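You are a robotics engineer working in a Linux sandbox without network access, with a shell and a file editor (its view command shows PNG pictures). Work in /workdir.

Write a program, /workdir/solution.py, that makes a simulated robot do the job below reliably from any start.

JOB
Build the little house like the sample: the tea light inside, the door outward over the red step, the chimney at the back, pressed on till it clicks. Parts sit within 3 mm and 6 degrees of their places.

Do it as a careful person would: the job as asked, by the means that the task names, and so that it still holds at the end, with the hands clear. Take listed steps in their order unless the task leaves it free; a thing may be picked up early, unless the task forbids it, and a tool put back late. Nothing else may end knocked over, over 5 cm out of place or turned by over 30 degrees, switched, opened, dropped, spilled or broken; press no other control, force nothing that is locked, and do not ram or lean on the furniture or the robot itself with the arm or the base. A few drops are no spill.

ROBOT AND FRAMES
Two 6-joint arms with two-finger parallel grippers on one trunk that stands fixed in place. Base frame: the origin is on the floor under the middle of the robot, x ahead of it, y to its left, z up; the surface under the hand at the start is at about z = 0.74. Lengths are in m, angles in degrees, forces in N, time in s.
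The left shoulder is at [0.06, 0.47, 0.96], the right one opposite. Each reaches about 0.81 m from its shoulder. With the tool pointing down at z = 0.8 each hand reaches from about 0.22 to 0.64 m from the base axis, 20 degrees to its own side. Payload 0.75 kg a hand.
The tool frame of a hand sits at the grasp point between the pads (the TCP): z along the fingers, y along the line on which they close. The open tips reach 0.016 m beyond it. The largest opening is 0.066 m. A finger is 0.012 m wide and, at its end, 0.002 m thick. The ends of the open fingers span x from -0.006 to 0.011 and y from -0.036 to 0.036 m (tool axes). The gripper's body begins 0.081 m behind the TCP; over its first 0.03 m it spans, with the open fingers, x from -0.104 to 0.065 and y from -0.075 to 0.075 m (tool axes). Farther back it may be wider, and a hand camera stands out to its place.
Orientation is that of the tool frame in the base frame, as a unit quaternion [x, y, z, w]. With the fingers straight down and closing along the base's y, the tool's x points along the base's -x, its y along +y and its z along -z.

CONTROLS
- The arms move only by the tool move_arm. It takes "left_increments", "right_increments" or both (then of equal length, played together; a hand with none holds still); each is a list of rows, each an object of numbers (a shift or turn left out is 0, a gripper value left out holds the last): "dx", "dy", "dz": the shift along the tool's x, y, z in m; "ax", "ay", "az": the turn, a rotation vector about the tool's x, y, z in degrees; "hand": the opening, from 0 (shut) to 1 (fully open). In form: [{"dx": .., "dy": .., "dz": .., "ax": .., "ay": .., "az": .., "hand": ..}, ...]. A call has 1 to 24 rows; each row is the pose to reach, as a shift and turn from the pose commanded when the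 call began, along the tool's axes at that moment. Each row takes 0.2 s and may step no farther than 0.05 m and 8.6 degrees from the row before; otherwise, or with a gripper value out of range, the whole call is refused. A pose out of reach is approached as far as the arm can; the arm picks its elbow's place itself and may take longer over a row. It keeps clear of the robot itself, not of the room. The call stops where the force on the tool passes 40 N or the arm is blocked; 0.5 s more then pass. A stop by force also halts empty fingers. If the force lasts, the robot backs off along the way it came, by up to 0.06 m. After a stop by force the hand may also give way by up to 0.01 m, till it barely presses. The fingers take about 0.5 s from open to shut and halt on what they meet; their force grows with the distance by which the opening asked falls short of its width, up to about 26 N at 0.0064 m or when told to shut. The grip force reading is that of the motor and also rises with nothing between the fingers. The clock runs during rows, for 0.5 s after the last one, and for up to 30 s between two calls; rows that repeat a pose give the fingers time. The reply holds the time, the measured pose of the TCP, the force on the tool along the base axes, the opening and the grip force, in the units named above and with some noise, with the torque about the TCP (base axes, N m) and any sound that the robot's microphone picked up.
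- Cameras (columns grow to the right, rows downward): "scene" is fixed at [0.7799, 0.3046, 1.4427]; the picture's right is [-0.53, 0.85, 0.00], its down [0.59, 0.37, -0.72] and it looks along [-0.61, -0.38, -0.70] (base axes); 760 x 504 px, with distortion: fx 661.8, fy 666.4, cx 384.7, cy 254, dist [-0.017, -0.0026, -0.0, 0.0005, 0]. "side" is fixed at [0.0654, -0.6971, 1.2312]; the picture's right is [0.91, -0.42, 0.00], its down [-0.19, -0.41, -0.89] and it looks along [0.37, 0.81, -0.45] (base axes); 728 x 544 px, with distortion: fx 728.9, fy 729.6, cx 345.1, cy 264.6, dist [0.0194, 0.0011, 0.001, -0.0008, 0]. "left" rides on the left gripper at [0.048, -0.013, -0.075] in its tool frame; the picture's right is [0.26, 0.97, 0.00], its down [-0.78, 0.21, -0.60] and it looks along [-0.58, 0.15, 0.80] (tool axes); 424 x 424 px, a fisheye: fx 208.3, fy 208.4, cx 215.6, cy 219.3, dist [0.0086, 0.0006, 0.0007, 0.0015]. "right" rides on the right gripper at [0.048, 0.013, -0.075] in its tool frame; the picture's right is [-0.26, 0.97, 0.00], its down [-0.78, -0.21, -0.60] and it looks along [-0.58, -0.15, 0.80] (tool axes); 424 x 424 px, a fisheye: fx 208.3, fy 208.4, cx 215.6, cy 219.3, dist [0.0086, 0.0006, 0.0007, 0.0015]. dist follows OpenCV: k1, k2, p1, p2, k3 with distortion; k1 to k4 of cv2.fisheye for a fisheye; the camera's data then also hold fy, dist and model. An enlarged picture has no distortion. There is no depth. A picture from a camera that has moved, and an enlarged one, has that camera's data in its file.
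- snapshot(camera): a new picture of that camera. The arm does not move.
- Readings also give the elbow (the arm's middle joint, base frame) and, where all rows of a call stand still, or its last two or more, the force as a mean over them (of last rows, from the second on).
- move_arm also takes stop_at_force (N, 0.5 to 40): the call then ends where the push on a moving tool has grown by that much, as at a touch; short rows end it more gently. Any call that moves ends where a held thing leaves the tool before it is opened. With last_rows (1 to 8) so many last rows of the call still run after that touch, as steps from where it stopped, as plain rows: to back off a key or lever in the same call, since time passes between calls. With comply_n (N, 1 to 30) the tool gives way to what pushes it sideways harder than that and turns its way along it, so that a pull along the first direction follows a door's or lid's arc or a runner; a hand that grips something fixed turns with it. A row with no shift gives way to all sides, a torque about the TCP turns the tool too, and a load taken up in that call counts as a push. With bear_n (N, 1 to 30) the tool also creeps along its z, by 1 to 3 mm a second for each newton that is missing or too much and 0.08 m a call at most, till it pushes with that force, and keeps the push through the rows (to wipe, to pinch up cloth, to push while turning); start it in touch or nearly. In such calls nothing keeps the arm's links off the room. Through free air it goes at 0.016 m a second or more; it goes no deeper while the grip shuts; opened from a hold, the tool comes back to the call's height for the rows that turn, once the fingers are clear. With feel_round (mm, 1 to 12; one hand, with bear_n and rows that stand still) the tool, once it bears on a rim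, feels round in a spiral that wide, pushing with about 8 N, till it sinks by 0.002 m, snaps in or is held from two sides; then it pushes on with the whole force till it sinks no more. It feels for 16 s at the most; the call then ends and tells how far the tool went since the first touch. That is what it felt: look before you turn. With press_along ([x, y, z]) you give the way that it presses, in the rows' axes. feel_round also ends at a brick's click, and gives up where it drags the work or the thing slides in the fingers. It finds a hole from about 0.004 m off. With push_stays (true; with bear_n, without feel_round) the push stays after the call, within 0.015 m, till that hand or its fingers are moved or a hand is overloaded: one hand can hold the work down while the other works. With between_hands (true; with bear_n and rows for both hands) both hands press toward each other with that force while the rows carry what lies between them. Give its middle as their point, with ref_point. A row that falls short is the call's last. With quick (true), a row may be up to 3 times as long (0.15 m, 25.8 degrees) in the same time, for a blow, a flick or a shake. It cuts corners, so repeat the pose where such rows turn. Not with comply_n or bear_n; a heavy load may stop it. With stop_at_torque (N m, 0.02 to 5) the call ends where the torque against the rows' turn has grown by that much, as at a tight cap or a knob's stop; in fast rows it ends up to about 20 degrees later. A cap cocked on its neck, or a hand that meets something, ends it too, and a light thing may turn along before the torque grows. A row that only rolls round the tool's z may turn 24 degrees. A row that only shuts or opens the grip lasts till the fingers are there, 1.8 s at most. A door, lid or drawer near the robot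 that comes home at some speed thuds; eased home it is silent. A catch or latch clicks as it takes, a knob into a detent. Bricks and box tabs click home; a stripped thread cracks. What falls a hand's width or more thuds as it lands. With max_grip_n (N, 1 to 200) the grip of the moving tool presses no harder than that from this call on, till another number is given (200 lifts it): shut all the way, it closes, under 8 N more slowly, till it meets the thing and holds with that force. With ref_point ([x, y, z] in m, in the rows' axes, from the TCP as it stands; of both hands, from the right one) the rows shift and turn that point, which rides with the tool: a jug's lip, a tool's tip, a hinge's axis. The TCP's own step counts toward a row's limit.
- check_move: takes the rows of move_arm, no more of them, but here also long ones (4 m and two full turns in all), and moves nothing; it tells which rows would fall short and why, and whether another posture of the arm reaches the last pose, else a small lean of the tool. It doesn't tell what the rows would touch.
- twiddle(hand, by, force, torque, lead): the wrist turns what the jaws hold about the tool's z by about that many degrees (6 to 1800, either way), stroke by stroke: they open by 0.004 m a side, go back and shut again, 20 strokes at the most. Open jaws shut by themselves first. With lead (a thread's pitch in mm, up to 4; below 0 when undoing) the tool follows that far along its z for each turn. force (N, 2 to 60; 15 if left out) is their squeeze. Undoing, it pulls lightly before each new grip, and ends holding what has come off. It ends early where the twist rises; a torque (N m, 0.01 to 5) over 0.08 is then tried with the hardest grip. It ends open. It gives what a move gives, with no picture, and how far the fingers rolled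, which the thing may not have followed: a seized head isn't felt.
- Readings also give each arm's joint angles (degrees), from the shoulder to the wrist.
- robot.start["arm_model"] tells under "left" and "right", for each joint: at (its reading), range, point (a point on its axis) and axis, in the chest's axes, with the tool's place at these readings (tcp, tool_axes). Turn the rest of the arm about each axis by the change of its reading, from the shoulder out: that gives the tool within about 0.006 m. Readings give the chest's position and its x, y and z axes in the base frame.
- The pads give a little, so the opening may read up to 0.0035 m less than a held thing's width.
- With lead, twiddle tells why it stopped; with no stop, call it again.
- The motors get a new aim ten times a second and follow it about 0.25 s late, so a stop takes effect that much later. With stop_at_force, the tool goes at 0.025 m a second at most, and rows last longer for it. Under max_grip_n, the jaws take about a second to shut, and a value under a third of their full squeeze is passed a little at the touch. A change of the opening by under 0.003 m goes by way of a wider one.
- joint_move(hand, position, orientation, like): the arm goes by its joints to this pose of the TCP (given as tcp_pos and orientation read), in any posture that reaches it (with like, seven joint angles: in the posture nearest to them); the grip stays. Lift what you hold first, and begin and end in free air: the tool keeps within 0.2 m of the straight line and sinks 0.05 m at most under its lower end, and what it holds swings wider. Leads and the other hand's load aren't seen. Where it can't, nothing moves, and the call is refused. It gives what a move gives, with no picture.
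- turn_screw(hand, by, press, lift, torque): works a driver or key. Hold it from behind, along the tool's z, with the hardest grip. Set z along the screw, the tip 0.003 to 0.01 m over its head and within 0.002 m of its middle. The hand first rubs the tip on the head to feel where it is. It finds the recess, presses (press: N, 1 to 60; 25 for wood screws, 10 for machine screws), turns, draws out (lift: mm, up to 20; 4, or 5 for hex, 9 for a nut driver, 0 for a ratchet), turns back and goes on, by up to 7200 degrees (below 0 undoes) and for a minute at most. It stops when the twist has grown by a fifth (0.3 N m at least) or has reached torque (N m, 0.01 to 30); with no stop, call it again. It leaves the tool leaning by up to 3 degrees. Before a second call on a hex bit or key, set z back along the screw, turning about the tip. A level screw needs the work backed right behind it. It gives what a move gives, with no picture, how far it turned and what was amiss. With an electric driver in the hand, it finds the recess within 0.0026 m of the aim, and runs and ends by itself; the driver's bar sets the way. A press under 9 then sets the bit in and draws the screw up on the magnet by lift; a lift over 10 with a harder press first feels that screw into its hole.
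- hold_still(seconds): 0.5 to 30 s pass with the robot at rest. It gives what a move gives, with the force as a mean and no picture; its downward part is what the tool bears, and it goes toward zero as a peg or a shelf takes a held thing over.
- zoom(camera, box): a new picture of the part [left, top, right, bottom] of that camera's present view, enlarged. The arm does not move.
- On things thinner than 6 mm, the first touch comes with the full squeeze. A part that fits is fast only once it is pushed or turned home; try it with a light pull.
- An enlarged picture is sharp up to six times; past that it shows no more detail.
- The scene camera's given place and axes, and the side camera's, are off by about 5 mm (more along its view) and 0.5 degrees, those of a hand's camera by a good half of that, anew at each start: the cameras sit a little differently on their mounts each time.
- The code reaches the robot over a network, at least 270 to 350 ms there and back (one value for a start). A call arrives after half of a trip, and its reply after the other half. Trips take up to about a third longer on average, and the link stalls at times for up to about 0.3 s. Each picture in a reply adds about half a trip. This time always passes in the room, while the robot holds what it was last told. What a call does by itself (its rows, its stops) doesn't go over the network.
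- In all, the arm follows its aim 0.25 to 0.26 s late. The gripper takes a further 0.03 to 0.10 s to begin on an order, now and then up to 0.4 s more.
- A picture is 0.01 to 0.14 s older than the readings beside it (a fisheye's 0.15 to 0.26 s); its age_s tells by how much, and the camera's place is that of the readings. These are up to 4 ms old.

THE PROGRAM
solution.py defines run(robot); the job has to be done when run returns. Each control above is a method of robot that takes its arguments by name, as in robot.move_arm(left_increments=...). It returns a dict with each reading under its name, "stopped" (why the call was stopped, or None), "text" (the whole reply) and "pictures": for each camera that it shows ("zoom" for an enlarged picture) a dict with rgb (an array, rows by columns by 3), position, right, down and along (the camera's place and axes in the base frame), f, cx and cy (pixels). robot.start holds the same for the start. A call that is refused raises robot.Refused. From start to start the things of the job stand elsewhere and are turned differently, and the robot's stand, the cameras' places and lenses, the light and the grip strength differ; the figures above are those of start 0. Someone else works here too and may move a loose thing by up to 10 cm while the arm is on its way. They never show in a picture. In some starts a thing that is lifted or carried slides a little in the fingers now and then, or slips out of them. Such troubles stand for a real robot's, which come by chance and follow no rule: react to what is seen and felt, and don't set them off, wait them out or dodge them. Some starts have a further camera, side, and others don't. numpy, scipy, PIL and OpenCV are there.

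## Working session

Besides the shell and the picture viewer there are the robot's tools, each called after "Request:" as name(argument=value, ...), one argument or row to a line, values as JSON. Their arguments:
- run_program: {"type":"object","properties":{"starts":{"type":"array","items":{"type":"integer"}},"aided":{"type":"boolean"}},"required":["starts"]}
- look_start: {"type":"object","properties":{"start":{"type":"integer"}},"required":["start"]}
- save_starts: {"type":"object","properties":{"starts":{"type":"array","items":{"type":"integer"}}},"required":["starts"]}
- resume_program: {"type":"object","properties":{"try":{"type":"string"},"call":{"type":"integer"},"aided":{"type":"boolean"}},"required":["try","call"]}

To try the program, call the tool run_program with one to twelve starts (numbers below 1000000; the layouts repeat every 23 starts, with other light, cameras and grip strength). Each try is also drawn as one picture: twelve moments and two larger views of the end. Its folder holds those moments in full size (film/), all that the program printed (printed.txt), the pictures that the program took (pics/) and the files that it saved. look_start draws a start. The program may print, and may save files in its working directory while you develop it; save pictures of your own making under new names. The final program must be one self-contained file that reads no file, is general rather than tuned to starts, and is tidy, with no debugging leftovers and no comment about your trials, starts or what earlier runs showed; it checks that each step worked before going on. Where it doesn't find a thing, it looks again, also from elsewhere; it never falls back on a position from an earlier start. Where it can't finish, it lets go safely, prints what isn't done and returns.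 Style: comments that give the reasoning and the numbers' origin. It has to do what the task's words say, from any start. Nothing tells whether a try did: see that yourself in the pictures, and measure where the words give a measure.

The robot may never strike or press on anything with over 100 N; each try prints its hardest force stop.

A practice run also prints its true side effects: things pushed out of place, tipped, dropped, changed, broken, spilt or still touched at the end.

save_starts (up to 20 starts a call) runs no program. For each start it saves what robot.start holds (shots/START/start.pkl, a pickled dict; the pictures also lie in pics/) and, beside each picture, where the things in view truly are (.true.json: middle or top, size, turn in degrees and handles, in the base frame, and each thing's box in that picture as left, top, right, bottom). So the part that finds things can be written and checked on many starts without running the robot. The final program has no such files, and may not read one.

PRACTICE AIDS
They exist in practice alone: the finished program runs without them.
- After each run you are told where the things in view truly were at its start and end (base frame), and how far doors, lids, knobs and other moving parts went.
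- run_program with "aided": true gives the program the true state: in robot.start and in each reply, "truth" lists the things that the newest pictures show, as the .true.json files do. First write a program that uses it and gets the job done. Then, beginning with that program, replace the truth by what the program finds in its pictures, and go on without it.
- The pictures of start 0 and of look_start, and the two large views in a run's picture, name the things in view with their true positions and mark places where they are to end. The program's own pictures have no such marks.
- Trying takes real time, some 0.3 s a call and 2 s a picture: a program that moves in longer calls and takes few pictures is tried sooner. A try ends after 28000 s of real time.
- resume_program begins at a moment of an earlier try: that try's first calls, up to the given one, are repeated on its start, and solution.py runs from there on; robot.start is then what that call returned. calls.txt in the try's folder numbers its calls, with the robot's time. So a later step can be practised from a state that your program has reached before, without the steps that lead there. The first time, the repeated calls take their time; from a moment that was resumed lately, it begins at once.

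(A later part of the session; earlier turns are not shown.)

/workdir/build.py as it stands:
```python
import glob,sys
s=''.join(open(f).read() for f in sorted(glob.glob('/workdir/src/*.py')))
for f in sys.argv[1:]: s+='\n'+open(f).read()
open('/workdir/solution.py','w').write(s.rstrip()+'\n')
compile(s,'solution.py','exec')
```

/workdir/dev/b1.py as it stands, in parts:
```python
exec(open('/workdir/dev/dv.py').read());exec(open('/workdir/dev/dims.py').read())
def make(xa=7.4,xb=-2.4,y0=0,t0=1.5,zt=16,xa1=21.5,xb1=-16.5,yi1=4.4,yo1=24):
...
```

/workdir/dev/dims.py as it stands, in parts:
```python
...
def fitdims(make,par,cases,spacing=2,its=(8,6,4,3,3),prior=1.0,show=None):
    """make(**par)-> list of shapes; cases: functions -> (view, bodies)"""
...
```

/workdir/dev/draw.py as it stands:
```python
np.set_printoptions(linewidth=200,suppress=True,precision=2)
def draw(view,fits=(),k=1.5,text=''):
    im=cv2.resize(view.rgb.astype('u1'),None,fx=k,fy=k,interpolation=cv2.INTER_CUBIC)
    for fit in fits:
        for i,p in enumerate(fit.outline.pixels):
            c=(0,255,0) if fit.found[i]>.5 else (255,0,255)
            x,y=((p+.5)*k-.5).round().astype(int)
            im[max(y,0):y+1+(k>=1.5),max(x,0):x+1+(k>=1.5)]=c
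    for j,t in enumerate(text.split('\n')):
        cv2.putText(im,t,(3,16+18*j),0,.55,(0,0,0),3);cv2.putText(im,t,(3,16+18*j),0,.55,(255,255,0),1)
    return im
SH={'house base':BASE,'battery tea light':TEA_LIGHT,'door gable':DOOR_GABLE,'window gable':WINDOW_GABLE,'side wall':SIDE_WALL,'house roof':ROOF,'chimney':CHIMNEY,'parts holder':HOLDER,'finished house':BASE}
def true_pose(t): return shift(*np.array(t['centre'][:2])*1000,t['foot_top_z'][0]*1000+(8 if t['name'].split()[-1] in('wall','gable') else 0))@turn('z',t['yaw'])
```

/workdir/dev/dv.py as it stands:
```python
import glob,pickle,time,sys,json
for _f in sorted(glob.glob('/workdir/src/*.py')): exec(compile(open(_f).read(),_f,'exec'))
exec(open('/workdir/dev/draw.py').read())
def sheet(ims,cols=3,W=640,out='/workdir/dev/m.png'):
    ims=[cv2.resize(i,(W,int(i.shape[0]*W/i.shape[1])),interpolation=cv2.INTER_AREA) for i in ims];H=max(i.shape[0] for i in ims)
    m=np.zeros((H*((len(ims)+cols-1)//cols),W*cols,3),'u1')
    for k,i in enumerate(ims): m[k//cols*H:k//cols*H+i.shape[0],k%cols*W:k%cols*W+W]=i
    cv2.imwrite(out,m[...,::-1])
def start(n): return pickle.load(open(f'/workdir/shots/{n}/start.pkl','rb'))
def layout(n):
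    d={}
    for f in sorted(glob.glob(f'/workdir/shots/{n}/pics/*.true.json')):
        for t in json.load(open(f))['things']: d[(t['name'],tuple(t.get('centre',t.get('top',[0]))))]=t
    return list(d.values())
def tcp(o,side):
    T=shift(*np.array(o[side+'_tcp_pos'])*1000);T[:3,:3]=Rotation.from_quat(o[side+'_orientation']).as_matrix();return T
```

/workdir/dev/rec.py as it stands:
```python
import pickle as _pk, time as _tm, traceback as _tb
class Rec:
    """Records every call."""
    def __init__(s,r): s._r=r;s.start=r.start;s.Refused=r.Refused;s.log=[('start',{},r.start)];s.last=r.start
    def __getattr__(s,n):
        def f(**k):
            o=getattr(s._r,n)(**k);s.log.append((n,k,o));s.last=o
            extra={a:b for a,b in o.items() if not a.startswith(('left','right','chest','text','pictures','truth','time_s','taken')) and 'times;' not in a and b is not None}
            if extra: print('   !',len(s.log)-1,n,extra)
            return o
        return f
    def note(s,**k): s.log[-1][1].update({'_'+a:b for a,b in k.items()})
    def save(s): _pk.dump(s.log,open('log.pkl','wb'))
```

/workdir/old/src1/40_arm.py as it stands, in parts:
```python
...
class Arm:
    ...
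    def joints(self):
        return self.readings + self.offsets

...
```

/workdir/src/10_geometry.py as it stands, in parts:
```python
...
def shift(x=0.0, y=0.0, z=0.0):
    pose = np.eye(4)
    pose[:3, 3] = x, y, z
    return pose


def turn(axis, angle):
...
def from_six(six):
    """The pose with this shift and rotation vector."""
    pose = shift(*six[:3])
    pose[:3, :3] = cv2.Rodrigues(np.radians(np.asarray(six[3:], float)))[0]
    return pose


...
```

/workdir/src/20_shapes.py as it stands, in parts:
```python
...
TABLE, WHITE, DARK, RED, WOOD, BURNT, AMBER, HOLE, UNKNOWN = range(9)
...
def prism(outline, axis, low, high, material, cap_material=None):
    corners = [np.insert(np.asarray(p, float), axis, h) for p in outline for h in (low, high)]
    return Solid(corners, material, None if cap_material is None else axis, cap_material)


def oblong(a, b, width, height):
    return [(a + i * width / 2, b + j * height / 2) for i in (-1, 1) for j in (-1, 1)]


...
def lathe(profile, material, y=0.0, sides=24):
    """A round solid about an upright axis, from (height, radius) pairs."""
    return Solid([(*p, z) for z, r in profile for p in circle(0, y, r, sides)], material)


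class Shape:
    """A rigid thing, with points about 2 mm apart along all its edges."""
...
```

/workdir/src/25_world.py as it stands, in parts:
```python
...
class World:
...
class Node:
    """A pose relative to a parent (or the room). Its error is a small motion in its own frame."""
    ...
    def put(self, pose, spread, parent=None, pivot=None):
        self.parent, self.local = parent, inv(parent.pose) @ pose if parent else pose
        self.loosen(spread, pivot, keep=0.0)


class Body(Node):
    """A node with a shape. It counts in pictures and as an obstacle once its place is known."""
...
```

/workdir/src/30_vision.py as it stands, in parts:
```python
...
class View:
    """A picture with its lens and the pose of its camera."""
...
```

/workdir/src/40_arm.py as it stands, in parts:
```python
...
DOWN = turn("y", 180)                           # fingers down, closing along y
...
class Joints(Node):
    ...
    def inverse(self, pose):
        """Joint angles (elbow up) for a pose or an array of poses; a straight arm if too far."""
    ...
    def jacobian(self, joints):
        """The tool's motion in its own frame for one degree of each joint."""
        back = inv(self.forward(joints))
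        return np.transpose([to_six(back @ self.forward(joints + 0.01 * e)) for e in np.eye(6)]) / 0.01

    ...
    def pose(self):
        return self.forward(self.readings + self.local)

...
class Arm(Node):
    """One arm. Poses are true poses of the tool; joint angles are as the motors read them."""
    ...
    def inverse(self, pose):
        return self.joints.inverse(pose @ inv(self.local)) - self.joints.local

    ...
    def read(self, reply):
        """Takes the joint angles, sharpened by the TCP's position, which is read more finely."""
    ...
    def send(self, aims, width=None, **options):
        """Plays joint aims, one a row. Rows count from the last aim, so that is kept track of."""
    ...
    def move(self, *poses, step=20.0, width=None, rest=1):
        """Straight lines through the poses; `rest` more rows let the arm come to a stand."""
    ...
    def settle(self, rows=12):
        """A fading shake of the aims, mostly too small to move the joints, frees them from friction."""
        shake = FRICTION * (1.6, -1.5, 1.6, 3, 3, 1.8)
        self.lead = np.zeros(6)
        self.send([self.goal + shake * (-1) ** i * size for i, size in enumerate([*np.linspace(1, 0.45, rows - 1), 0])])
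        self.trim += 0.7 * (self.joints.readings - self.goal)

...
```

```bash
cd /workdir && cat > dev/b2.py <<'E'
exec(open('/workdir/dev/dv.py').read())
log=pickle.load(open(sys.argv[1]+'/log.pkl','rb'));a,b=int(sys.argv[2]),int(sys.argv[3]);side=sys.argv[4] if len(sys.argv)>4 else 'left'
class R: start=log[0][2]
A=Arm(R,World(),side);aim=A.aim
for i,(n,k,o) in enumerate(log):
    if side+'_increments' in k:
        r=k[side+'_increments'][-1];aim=aim@from_six(np.array([r[x] for x in('dx','dy','dz','ax','ay','az')])*(1e3,1e3,1e3,1,1,1));A.read(o)
        q=A.joints.readings;qa=A.joints.inverse(aim);J=A.joints.jacobian(q);Rm=A.pose[:3,:3]
        tau=J[:3].T@(Rm.T@A.force)*57.3/1000+J[3:].T@(Rm.T@o[side+'_moment'])
        if i==a: q0=qa
        if a<=i<b: print(i,((qa-q0)*100).round().astype(int),((q-q0)*100).round().astype(int),tau)
E
python3 dev/b2.py runs/010_start8 3 36
```

```text
3 [0 0 0 0 0 0] [16 74 98  5 -1 16] [-0.16  0.87  0.8   0.08  0.31  0.01]
4 [-11  -2 -27  -4   0 -11] [  1  73  69   7  -9 -14] [-0.64  0.06  0.29 -0.13  0.26  0.03]
5 [-12  -4 -34  -8  11  -1] [ -1  74  64   7  -5 -14] [ 0.04 -0.84 -0.46 -0.01 -0.01  0.01]
6 [-12  -4 -34  -8  15  -1] [ -2  75  61   6  -9 -14] [ 0.38 -0.54 -0.79  0.02 -0.45 -0.04]
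7 [-12  -4 -34  -8  19  -1] [ -2  73  67   5 -11 -14] [ 0.05  0.01 -0.64 -0.02 -0.58 -0.01]
8 [-12  -4 -34  -8  23  -1] [ -3  72  67   5 -10 -14] [-0.14 -0.41 -0.35 -0.08 -0.14  0.02]
9 [-12  -4 -34  -8  27  -1] [ -3  72  67   5 -10 -14] [ 0.05 -0.18 -0.59  0.01 -0.45  0.02]
10 [-12  -4 -34  -8  31  -1] [ -3  72  67   5 -10 -14] [-0.26 -0.26 -0.42 -0.1  -0.24 -0.03]
11 [-12  -4 -34  -8  35  -1] [ -3  72  68   5  -9 -14] [-0.1   0.1  -0.14 -0.02 -0.15  0.  ]
12 [-12  -4 -34  -8  39  -1] [ -4  72  68   5 -10 -14] [ 0.25 -0.45 -0.6   0.06 -0.34  0.04]
13 [-12  -4 -34  -8  43  -1] [ -3  69  40  -5  74 -14] [ 0.11  0.62  1.18  0.17  0.77 -0.02]
14 [-12  -4 -34  -8  47  -1] [ -4  70  34  -4  77 -14] [ 0.16  0.89  1.42  0.2   0.87 -0.05]
15 [-12  -4 -34  -8  43  -1] [-4 70 32 -5 75 -4] [-0.83  0.37  1.06 -0.15  0.8  -0.01]
16 [-12  -4 -34  -8  39  -1] [-4 70 31 -5 74 -4] [-0.35 -0.11  0.67 -0.04  0.66 -0.02]
17 [-12  -4 -34  -8  35  -1] [ -4  73  23 -14  55  -4] [0.03 0.18 0.17 0.06 0.1  0.02]
18 [-12  -4 -34  -8  31  -1] [ -4  73  23 -14  55  -4] [-0.67  0.02  0.02 -0.16  0.05  0.03]
19 [-12  -4 -34  -8  27  -1] [ -5  73  22 -15  54  -4] [ 0.07 -0.76 -0.54 -0.03 -0.12  0.01]
20 [-12  -4 -34  -8  23  -1] [ -5  71  24 -15  57  -4] [-0.26  0.4   1.3   0.07  1.   -0.03]
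21 [-12  -4 -34  -8  19  -1] [ -5  72  20 -15  52  -4] [-0.22 -0.23 -0.25 -0.08 -0.09 -0.  ]
22 [-12  -4 -34  -8  15  -1] [ -5  72  21 -15  43  -4] [ 0.04 -0.04 -0.28  0.   -0.23 -0.02]
23 [-12  -4 -34  -8  11  -1] [ -5  72  22 -15  44  -4] [-0.62 -0.36  0.02 -0.19  0.19 -0.01]
24 [-12  -4 -34  -8   7  -1] [ -5  73  21 -15  52  -4] [-0.3   0.37  0.63 -0.03  0.38 -0.03]
25 [-12  -4 -34  -8   3  -1] [-6 75 19  5 20 -4] [ 0.35  0.    0.    0.05  0.02 -0.05]
26 [-12  -4 -34  -8  -1  -1] [-7 75 21  5 12 -4] [ 0.3   0.19 -0.12  0.08 -0.2  -0.02]
27 [-12  -4 -34  -8  -5  -1] [-7 75 22  5 13 -4] [-0.29 -0.76 -0.67 -0.21 -0.24  0.01]
28 [-12  -4 -34  -8  -9  -1] [-7 75 22  5 13 -4] [-0.03 -0.23 -0.36 -0.05 -0.21  0.02]
29 [-12  -4 -34  -8 -13  -1] [-12  75  20  16  21  -4] [ 0.25  0.75  1.23  0.15  0.77 -0.04]
30 [-12  -4 -34  -8 -17  -1] [-9 72 20  7  2 -4] [0.13 0.61 0.35 0.12 0.06 0.04]
31 [-12  -4 -34  -8 -21  -1] [ -9  72  35  -3 -13  -4] [-0.12 -0.46 -1.01 -0.16 -0.69 -0.02]
32 [-12  -4 -34  -8 -25  -1] [-9 74 34 -3 -5 -4] [-0.05 -0.09  0.16 -0.01  0.17 -0.02]
33 [-12  -4 -34  -8 -29  -1] [-9 73 34 -3 -5 -4] [-0.2   0.73  0.62  0.04  0.21 -0.04]
34 [-12  -4 -34  -8 -33  -1] [-9 73 34 -3 -5 -4] [ 0.1   0.8   0.72  0.13  0.26 -0.02]
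35 [-12  -4 -34  -8   7  -1] [-10  75  80   7  10   6] [-0.2   0.58  0.6   0.04  0.27 -0.01]
```

```bash
cd /workdir && cat > dev/x2.py <<'E'
def run(robot):
  robot=Rec(robot)
  try:
    W=World();R=Arm(robot,W,'right');L=Arm(robot,W,'left')
    R.move(shift(300,-330,1050)@DOWN,step=35)
    L.move(shift(420,0,900)@turn('z',-10)@turn('y',-20)@DOWN);L.settle();L.trim*=0;L.settle()
    e=np.eye(6)
    def show(t): print(t,((L.joints.readings-L.goal)*100).round().astype(int),L.force,robot.last['left_moment'])
    for i in range(5): L.send([L.goal]*2);show('same')
    for i in range(2): L.read(robot.hold_still(seconds=3));show('hold')
    for a in (1,0,1,0,-1,0,-1,0): L.send([L.goal+e[4]*a]*3);show(('pitch',a))
    for a in (.1,.2,.3,.4,.5,.6): L.send([L.goal+e[4]*a]*3);show(('pitch',a))
    for a in (0,.1,.2,.3,.4,.5,.6): L.send([L.goal+e[4]*a+e[5]*3]+[L.goal+e[4]*a]*3);show(('spin+pitch',a))
    for a in (0,.1,.2,.3,.4,.5,.6): L.send([L.goal+e[4]*(a+d) for d in(.6,-.5,.4,-.3,.2,-.1,0,0,0)]);show(('dith pitch',a))
  finally: robot.save()
E
python3 build.py dev/draw.py dev/rec.py dev/x2.py
```

```text
(no output)
```

Request:
run_program(
  starts=[8],
  aided=true,
)

```text
start 8: the program ran to its end; ended at 78 s after 39 calls; force stops 0; side effects: none; picture: runs/011_start8/film.png
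truly, at the start (base frame, m): house base middle [0.453, -0.005, 0.754], turned -175.0 degrees; battery tea light middle [0.285, -0.006, 0.758], turned -63.0 degrees; door gable middle [0.365, 0.167, 0.801], turned -17.0 degrees; window gable middle [0.386, 0.24, 0.801], turned -17.0 degrees; side wall middle [0.376, 0.204, 0.782], turned -17.0 degrees; side wall middle [0.354, 0.131, 0.782], turned -17.0 degrees; house roof middle [0.327, -0.132, 0.777], turned -90.0 degrees; chimney middle [0.344, 0.029, 0.752], turned 91.0 degrees; parts holder middle [0.37, 0.185, 0.748], turned -107.0 degrees; sample card middle [0.299, -0.265, 0.752], turned -90.0 degrees; finished house middle [0.415, -0.294, 0.823], turned -76.0 degrees; blue rag middle [0.589, 0.266, 0.743], its own corners [[0.507, 0.336, 0.743], [0.519, 0.189, 0.743], [0.665, 0.197, 0.746], [0.654, 0.344, 0.743]], 100% lying open
truly, at the end (base frame, m): house base middle [0.453, -0.005, 0.754], turned -175.0 degrees; battery tea light middle [0.285, -0.006, 0.758], turned -63.0 degrees; door gable middle [0.365, 0.167, 0.801], turned -17.0 degrees; window gable middle [0.386, 0.24, 0.801], turned -17.0 degrees; side wall middle [0.376, 0.204, 0.782], turned -17.0 degrees; side wall middle [0.354, 0.131, 0.782], turned -17.0 degrees; house roof middle [0.327, -0.132, 0.777], turned -90.0 degrees; chimney middle [0.344, 0.029, 0.752], turned 91.0 degrees; parts holder middle [0.37, 0.185, 0.748], turned -107.0 degrees; finished house middle [0.415, -0.294, 0.823], turned -76.0 degrees; staff middle [0.425, -0.487, 0.817], turned -90.0 degrees; sample card middle [0.299, -0.265, 0.752], turned -90.0 degrees; blue rag middle [0.589, 0.266, 0.743], its own corners [[0.507, 0.336, 0.743], [0.519, 0.189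, 0.743], [0.665, 0.197, 0.746], [0.654, 0.344, 0.743]], 100% lying open; toy drum middle [0.34, -0.5, 0.752], turned -90.0 degrees; hat bobble middle [0.28, -0.5, 0.749], turned -90.0 degrees; nutcracker arm middle [0.425, -0.535, 0.78], turned -90.0 degrees
[-1.41  1.97  0.16] [-0.01, 0.01, 0.0]
same [ 7 -3 -9 -5 24 -4] [-1.4   1.71  0.14] [-0.01, 0.02, 0.05]
hold [  5   1 -16  -5  25  -4] [-1.23  1.58  0.03] [0.02, -0.01, 0.02]
hold [  3   3 -17  -5  24  -4] [-1.05  1.28  0.02] [0.0, 0.0, 0.01]
('pitch', 1) [ 4  5 -3 -5 86  6] [ 0.49 -1.02  0.32] [-0.01, 0.04, -0.03]
('pitch', 0) [ 1  5 -2  8  7  6] [-0.36  0.43  0.33] [0.04, 0.01, 0.01]
('pitch', 1) [  1   7   4   7 102   6] [-0.44  0.83 -0.05] [-0.05, 0.0, 0.01]
('pitch', 0) [  1   7  -2 -12  36   6] [-1.77  2.8  -0.04] [-0.04, 0.04, 0.01]
('pitch', -1) [  1   6  -2  -2 -54   6] [-1.72  2.67 -0.08] [0.0, -0.03, -0.04]
('pitch', 0) [-1  9  2 -4 -6  6] [-0.29  0.14  0.26] [-0.03, -0.04, 0.03]
('pitch', -1) [ -3   9   3  -4 -84   6] [-0.28  0.71 -0.02] [0.01, 0.04, 0.04]
('pitch', 0) [ -2  10   1  -4 -37   6] [ 0.18 -0.75  0.34] [0.03, -0.05, 0.0]
('pitch', 0.1) [ -2   9  35  -4 -43   6] [ 1.74 -3.13  0.35] [0.06, -0.01, 0.01]
('pitch', 0.2) [  0  11  36  -3 -13   6] [ 0.08 -0.64  0.07] [-0.06, 0.02, -0.01]
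('pitch', 0.3) [ -1  11  36  -3 -13   6] [ 0.25 -0.4  -0.1 ] [-0.01, 0.0, 0.01]
('pitch', 0.4) [ -2   8  52  -4 -25   6] [ 1.11 -2.2   0.38] [0.03, 0.04, 0.02]
('pitch', 0.5) [-4  6 55 -4  4  6] [-0.06 -0.06 -0.19] [-0.03, 0.01, 0.0]
('pitch', 0.6) [-4  6 56 -4  5  6] [ 0.52 -0.12 -0.36] [-0.05, -0.01, 0.0]
('spin+pitch', 0) [ -2   5  48   7 -43  16] [ 0.19 -0.68  0.04] [0.06, -0.01, 0.03]
('spin+pitch', 0.1) [-4  7 43  6 -9 26] [-0.38  0.25 -0.35] [0.04, 0.02, 0.05]
('spin+pitch', 0.2) [-7  6 44 -5 -7 56] [ 0.37 -0.71 -0.14] [0.02, 0.04, 0.05]
('spin+pitch', 0.3) [ -7   6  45  15 -17  26] [-0.3   0.37 -0.07] [0.03, 0.07, 0.09]
('spin+pitch', 0.4) [ -6   6  44 -15  33  46] [-0.94  1.38  0.  ] [0.03, 0.06, 0.02]
('spin+pitch', 0.5) [ -6   5  44 -15  33  56] [-1.05  2.09 -0.58] [-0.07, 0.03, 0.04]
('spin+pitch', 0.6) [-6  5 35 15 55 16] [-1.07  2.08 -0.29] [-0.02, -0.02, 0.04]
('dith pitch', 0) [ -5   5  35  -5 -16  16] [ 0.74 -1.28  0.1 ] [-0.01, 0.04, 0.05]
('dith pitch', 0.1) [ -7   5  35 -15 -26  16] [ 1.72 -2.42  0.6 ] [0.04, 0.04, -0.05]
('dith pitch', 0.2) [ -7   3  43 -15  -6  16] [-0.07  0.06 -0.25] [-0.03, 0.0, -0.04]
('dith pitch', 0.3) [-6  2 41 -5 -8 16] [ 0.51 -0.73 -0.05] [0.05, 0.05, 0.0]
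('dith pitch', 0.4) [ -5   2  42 -25   3  16] [ 1.29 -2.08 -0.05] [0.03, 0.01, -0.05]
('dith pitch', 0.5) [ -8   3  42 -16  23  16] [-0.84  1.53 -0.31] [0.02, 0.03, 0.02]
('dith pitch', 0.6) [ -6   3  33 -25  24   6] [ 0.15 -0.47 -0.21] [0.01, -0.02, -0.06]
```

```bash
cd /workdir && python3 - <<'E'
exec(open('dev/dv.py').read())
a=cv2.imread('runs/009_start18/pics/036_zoom.png')[...,::-1]
ims=[cv2.resize(a[350:530,220:400],None,fx=4,fy=4,interpolation=cv2.INTER_CUBIC)]
for n in(1,18):
    log=pickle.load(open(f'runs/006_start{n}/log.pkl','rb'))
    print([(i,l[0],l[1] if isinstance(l[1],str) else '') for i,l in enumerate(log)][:24])
sheet(ims,1,720)
E
cat dev/a4.py
```

```text
from dims import *
Ls=[pickle.load(open(f'runs/006_start{s}/log.pkl','rb')) for s in [1,11,15,18]]
def cases(n,tag=None,hand=False):
    C=[]
    for L in Ls:
        tr=L[0]['o']['truth'];P=[e for e in L if e['kind']=='pic']
        for e in [e for e in P if e['tag']==(tag or n)]+([e for e in P if e['tag']=='j0'][:1] if hand else []):
            B=truth_bodies(tr);v=View(e['p'])
            bs=[b for b in B if b.name==(tag or n) or tag=='parts holder' and b.name.split()[-1] in('gable','wall')]
            plays=[Play(B,v.pose,[5,5,8,.5,.5,.5] if e['cam']!='right' else [6,6,6,3,3,3]),Play(bs,bs[-1].pose,[1,1,.1,.1,.1,1])]
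            ot=[b for b in B if b not in bs];rough_fit(v,bs,plays,ot);Fit(v,bs,plays,ot)
            b=[b for b in B if b.name==n][-1]
            if tag: plays=[Play([b],v.pose,[1,1,4,.3,.3,.3]),Play([b],b.pose,[1,1,.1,1,.1,1])]
            C.append((v,b,plays,[x for x in B if x is not b]))
    return C
def base(dx,dy,d0,d1,wx,wy,sy,sw,sd,sh,r,gy,gl,gw,sx,sl,sww):
    return Shape([prism(oblong(0,0,dx,dy),2,d0,d1,DARK),prism(oblong(0,0,wx,wy),2,18,26,WOOD,WHITE),prism(oblong(0,sy,sw,sd),2,26,26+sh,RED),
      *[prism(c,2,26,26.02,HOLE) for c in (circle(0,0,r),oblong(0,gy,gl,gw),oblong(0,-gy,gl,gw),oblong(sx,0,sww,sl),oblong(-sx,0,sww,sl))]])
fitdims(base,dict(dx=130,dy=104,d0=0,d1=18,wx=122,wy=96,sy=-42,sw=30,sd=9,sh=3,r=19.1,gy=32,gl=44.8,gw=6.8,sx=35,sl=32.8,sww=6.8),cases('house base',hand=True))
def roof(ai,ao,ex,ez,ix,ly,rw,r0,r1,py,pr,p1,p2,pr2):
    return Shape([*[prism([(0,ai),(0,ao),(s*ex,ez),(s*ix,0)],1,-ly,ly,RED) for s in (-1,1)],prism(oblong(0,(r0+r1)/2,rw,r1-r0),1,-ly-.02,ly+.02,WHITE),lathe([(r1,pr),(p1,pr),(p2,pr2)],WOOD,py,16)])
fitdims(roof,dict(ai=46,ao=53.07,ex=49.54,ez=3.54,ix=46,ly=46,rw=13,r0=48,r1=64,py=30,pr=3.1,p1=72,p2=74,pr2=1.5),cases('house roof'),its=(12,10,8,6,4,3,3))
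def chim(r0,r1,h0,h1): return Shape([lathe([(0,r0),(h0,r0)],DARK),lathe([(h0,r1),(h1,r1)],DARK)],1.0)
fitdims(chim,dict(r0=8,r1=9.5,h0=19,h1=24),cases('chimney'),1)
def tea(r,h,r0,r1,z1,r2,z2,z3): return Shape([lathe([(0,r),(h,r)],WHITE,sides=48),lathe([(h,r0),(z1,r1),(z2,r2),(z3,.3)],AMBER,sides=16)],1.0)
fitdims(tea,dict(r=18.5,h=18,r0=2.5,r1=4.4,z1=22,r2=4.2,z2=26,z3=36),cases('battery tea light'),1,its=(12,10,8,6,4,3,3))
def gab(w,e,p,t): return Shape([prism([(-w,0),(w,0),(w,e),(0,p),(-w,e)],1,-t,t,BURNT,WOOD)])
fitdims(gab,dict(w=38,e=60,p=98,t=3),cases('door gable','parts holder')+cases('window gable','parts holder'))
def side(w,e,t): return Shape([prism([(-w,0),(w,0),(w,e),(-w,e)],1,-t,t,BURNT,WOOD)])
fitdims(side,dict(w=28.5,e=59,t=3),cases('side wall','parts holder'))Traceback (most recent call last):
  File "<stdin>", line 6, in <module>
KeyError: 0
```

View /workdir/dev/m.png

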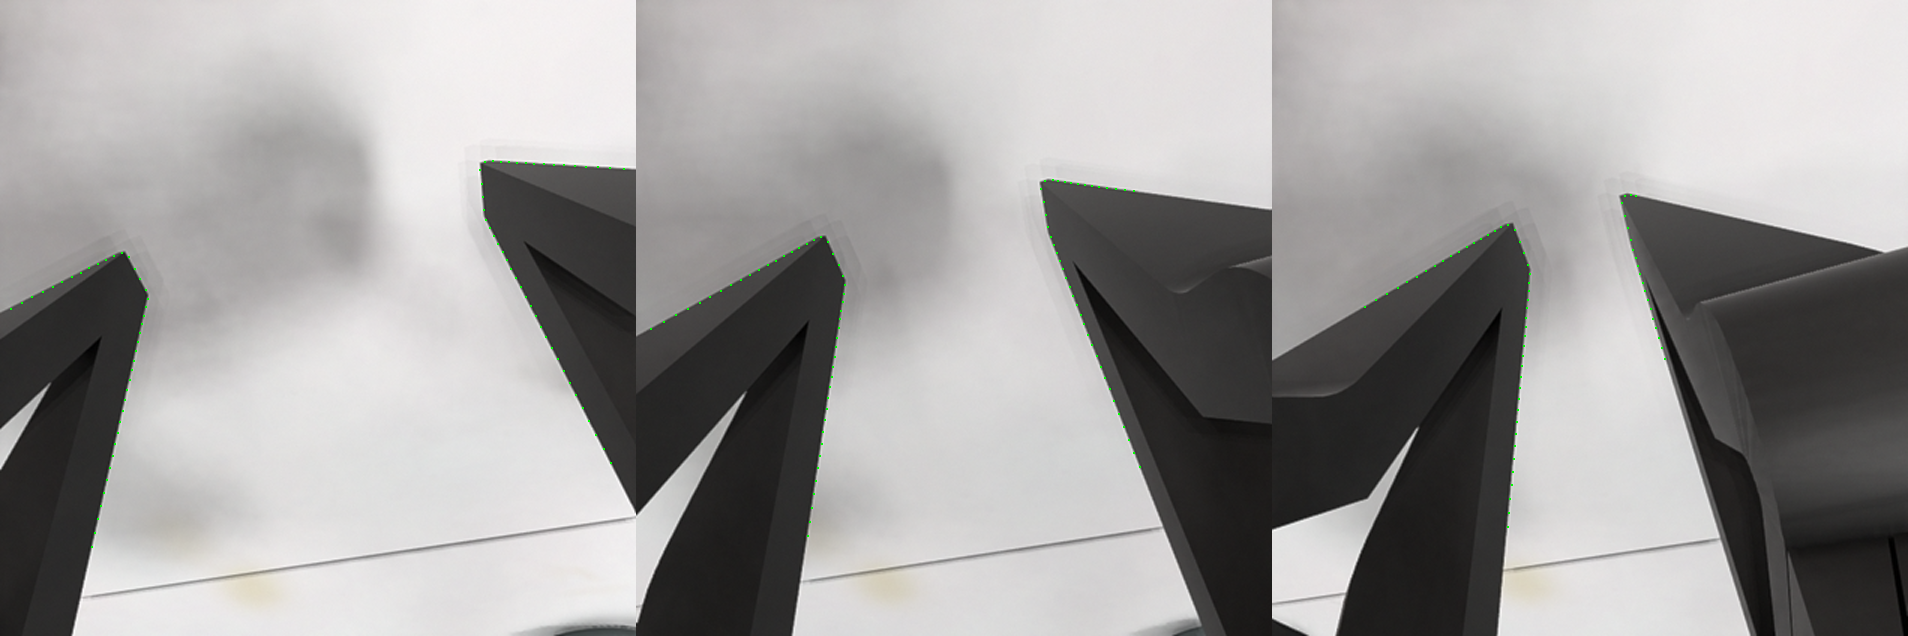

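```bash
cd /workdir && python3 - <<'E'
exec(open('dev/dv.py').read())
a=cv2.imread('runs/009_start18/pics/036_zoom.png')[...,::-1]
ims=[cv2.resize(a[370:520,220:440],None,fx=3,fy=3,interpolation=cv2.INTER_CUBIC)]
for n,tags in((1,('battery tea light','chimney','house roof','finished house')),(18,('battery tea light','chimney','house roof','finished house'))):
    log=pickle.load(open(f'runs/006_start{n}/log.pkl','rb'))
    for t in tags: ims+=[e['p']['rgb'] for e in log if e['kind']=='pic' and e['tag']==t][-1:]
sheet(ims,3,660)
E
```

```text
(no output)
```

View /workdir/dev/m.png

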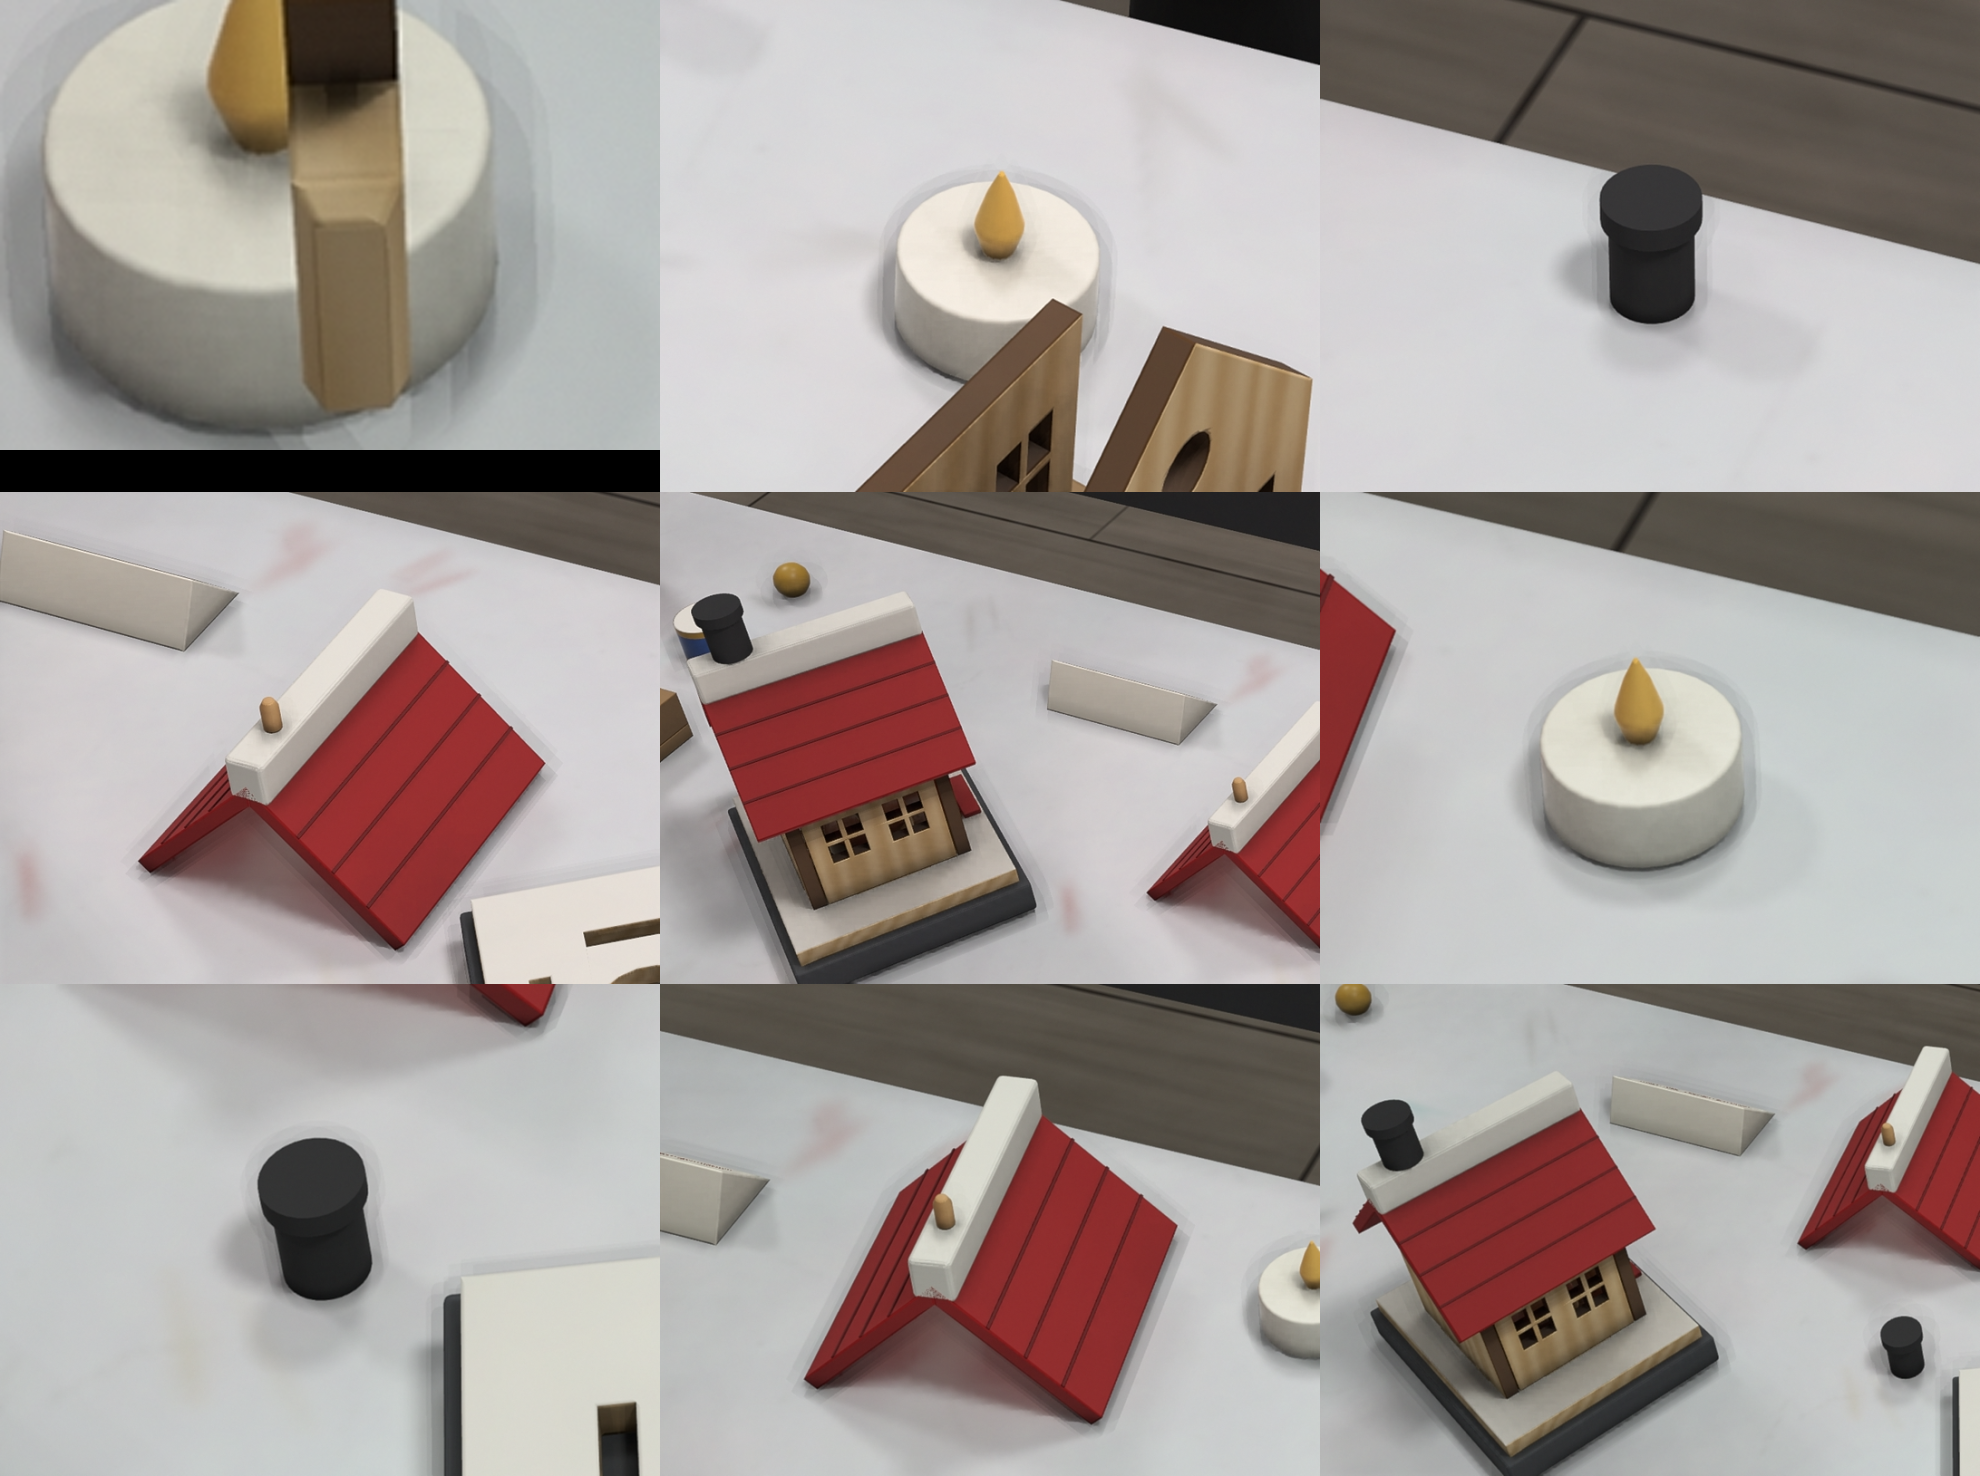

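```bash
cd /workdir && cat > dev/b3.py <<'E'
exec(open('/workdir/dev/dv.py').read());exec(open('/workdir/dev/dims.py').read())
Ls=[pickle.load(open(f'runs/006_start{s}/log.pkl','rb')) for s in [1,11,15,18]]
def cases(n):
    C=[]
    for L in Ls:
        for e in [e for e in L if e['kind']=='pic' and e['tag']==n]:
            def f(shs,e=e,tr=L[0]['o']['truth']):
                W=World();cam=Node(W,None,View(e['p']).stated_pose,[5,5,8,.5,.5,.5])
                for t in tr:
                    if t['name'] in SH:
                        b=Body(W,t['name'],shs[0] if t['name']==n else SH[t['name']]);b.put(true_pose(t),[.4,.4,0,0,0,.4]);b.known=True
                        if t['name']==n: me=b
                return View(e['p'],cam),[me]
            C.append(f)
    return C
def roof(ai,ao,ex,ez,ix,ly,rw,r0,r1,py,pr,p1,p2,pr2):
    return [Shape([*[prism([(0,ai),(0,ao),(s*ex,ez),(s*ix,0)],1,-ly,ly,RED) for s in (-1,1)],prism(oblong(0,(r0+r1)/2,rw,r1-r0),1,-ly-.02,ly+.02,WHITE),lathe([(r1,pr),(p1,pr),(p2,pr2)],WOOD,py,16)])]
o1=fitdims(roof,dict(ai=46,ao=54,ex=49.54,ez=3.54,ix=46,ly=46,rw=13,r0=48,r1=64,py=28,pr=2.9,p1=73,p2=75,pr2=1.7),cases('house roof'),its=(8,6,4,3,3))
def chim(r0,r1,h0,h1): return [Shape([lathe([(0,r0),(h0,r0)],DARK),lathe([(h0,r1),(h1,r1)],DARK)],1.0)]
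o2=fitdims(chim,dict(r0=8,r1=9.5,h0=19,h1=24),cases('chimney'),1)
def tea(r,h,r0,r1,z1,r2,z2,z3=36): return [Shape([lathe([(0.3,r),(h,r)],WHITE,sides=48),lathe([(h,r0),(z1,r1),(z2,r2),(z3,.3)],AMBER,sides=16)],1.0)]
o3=fitdims(tea,dict(r=18.5,h=18,r0=2.6,r1=4.5,z1=23,r2=2.5,z2=31,z3=36),cases('battery tea light'),1,its=(12,10,8,6,4,3,3))
sheet([draw(v,[f],text=f'{f.share:.2f}') for v,f,b in o1[:3]+o3[:6]],3,660)
E
python3 dev/b3.py
```

```text
rms 0.43 sup 0.8 ai=45.26(0.41) ao=55.28(0.24) ex=49.92(0.14) ez=4.95(0.18) ix=46.10(0.18) ly=45.50(0.14) rw=13.03(0.05) r0=48.88(0.21) r1=64.12(0.22) py=27.94(0.10) pr=2.86(0.03) p1=73.46(0.33) p2=75.63(0.33) pr2=1.74(0.21)
rms 0.11 sup 0.98 r0=7.97(0.03) r1=9.47(0.03) h0=18.99(0.11) h1=24.00(0.09)
rms 0.51 sup 0.78 r=18.29(0.05) h=18.78(0.07) r0=2.66(0.05) r1=4.64(0.03) z1=25.20(0.13) r2=2.54(0.12) z2=32.93(0.36) z3=38.32(0.14)
```

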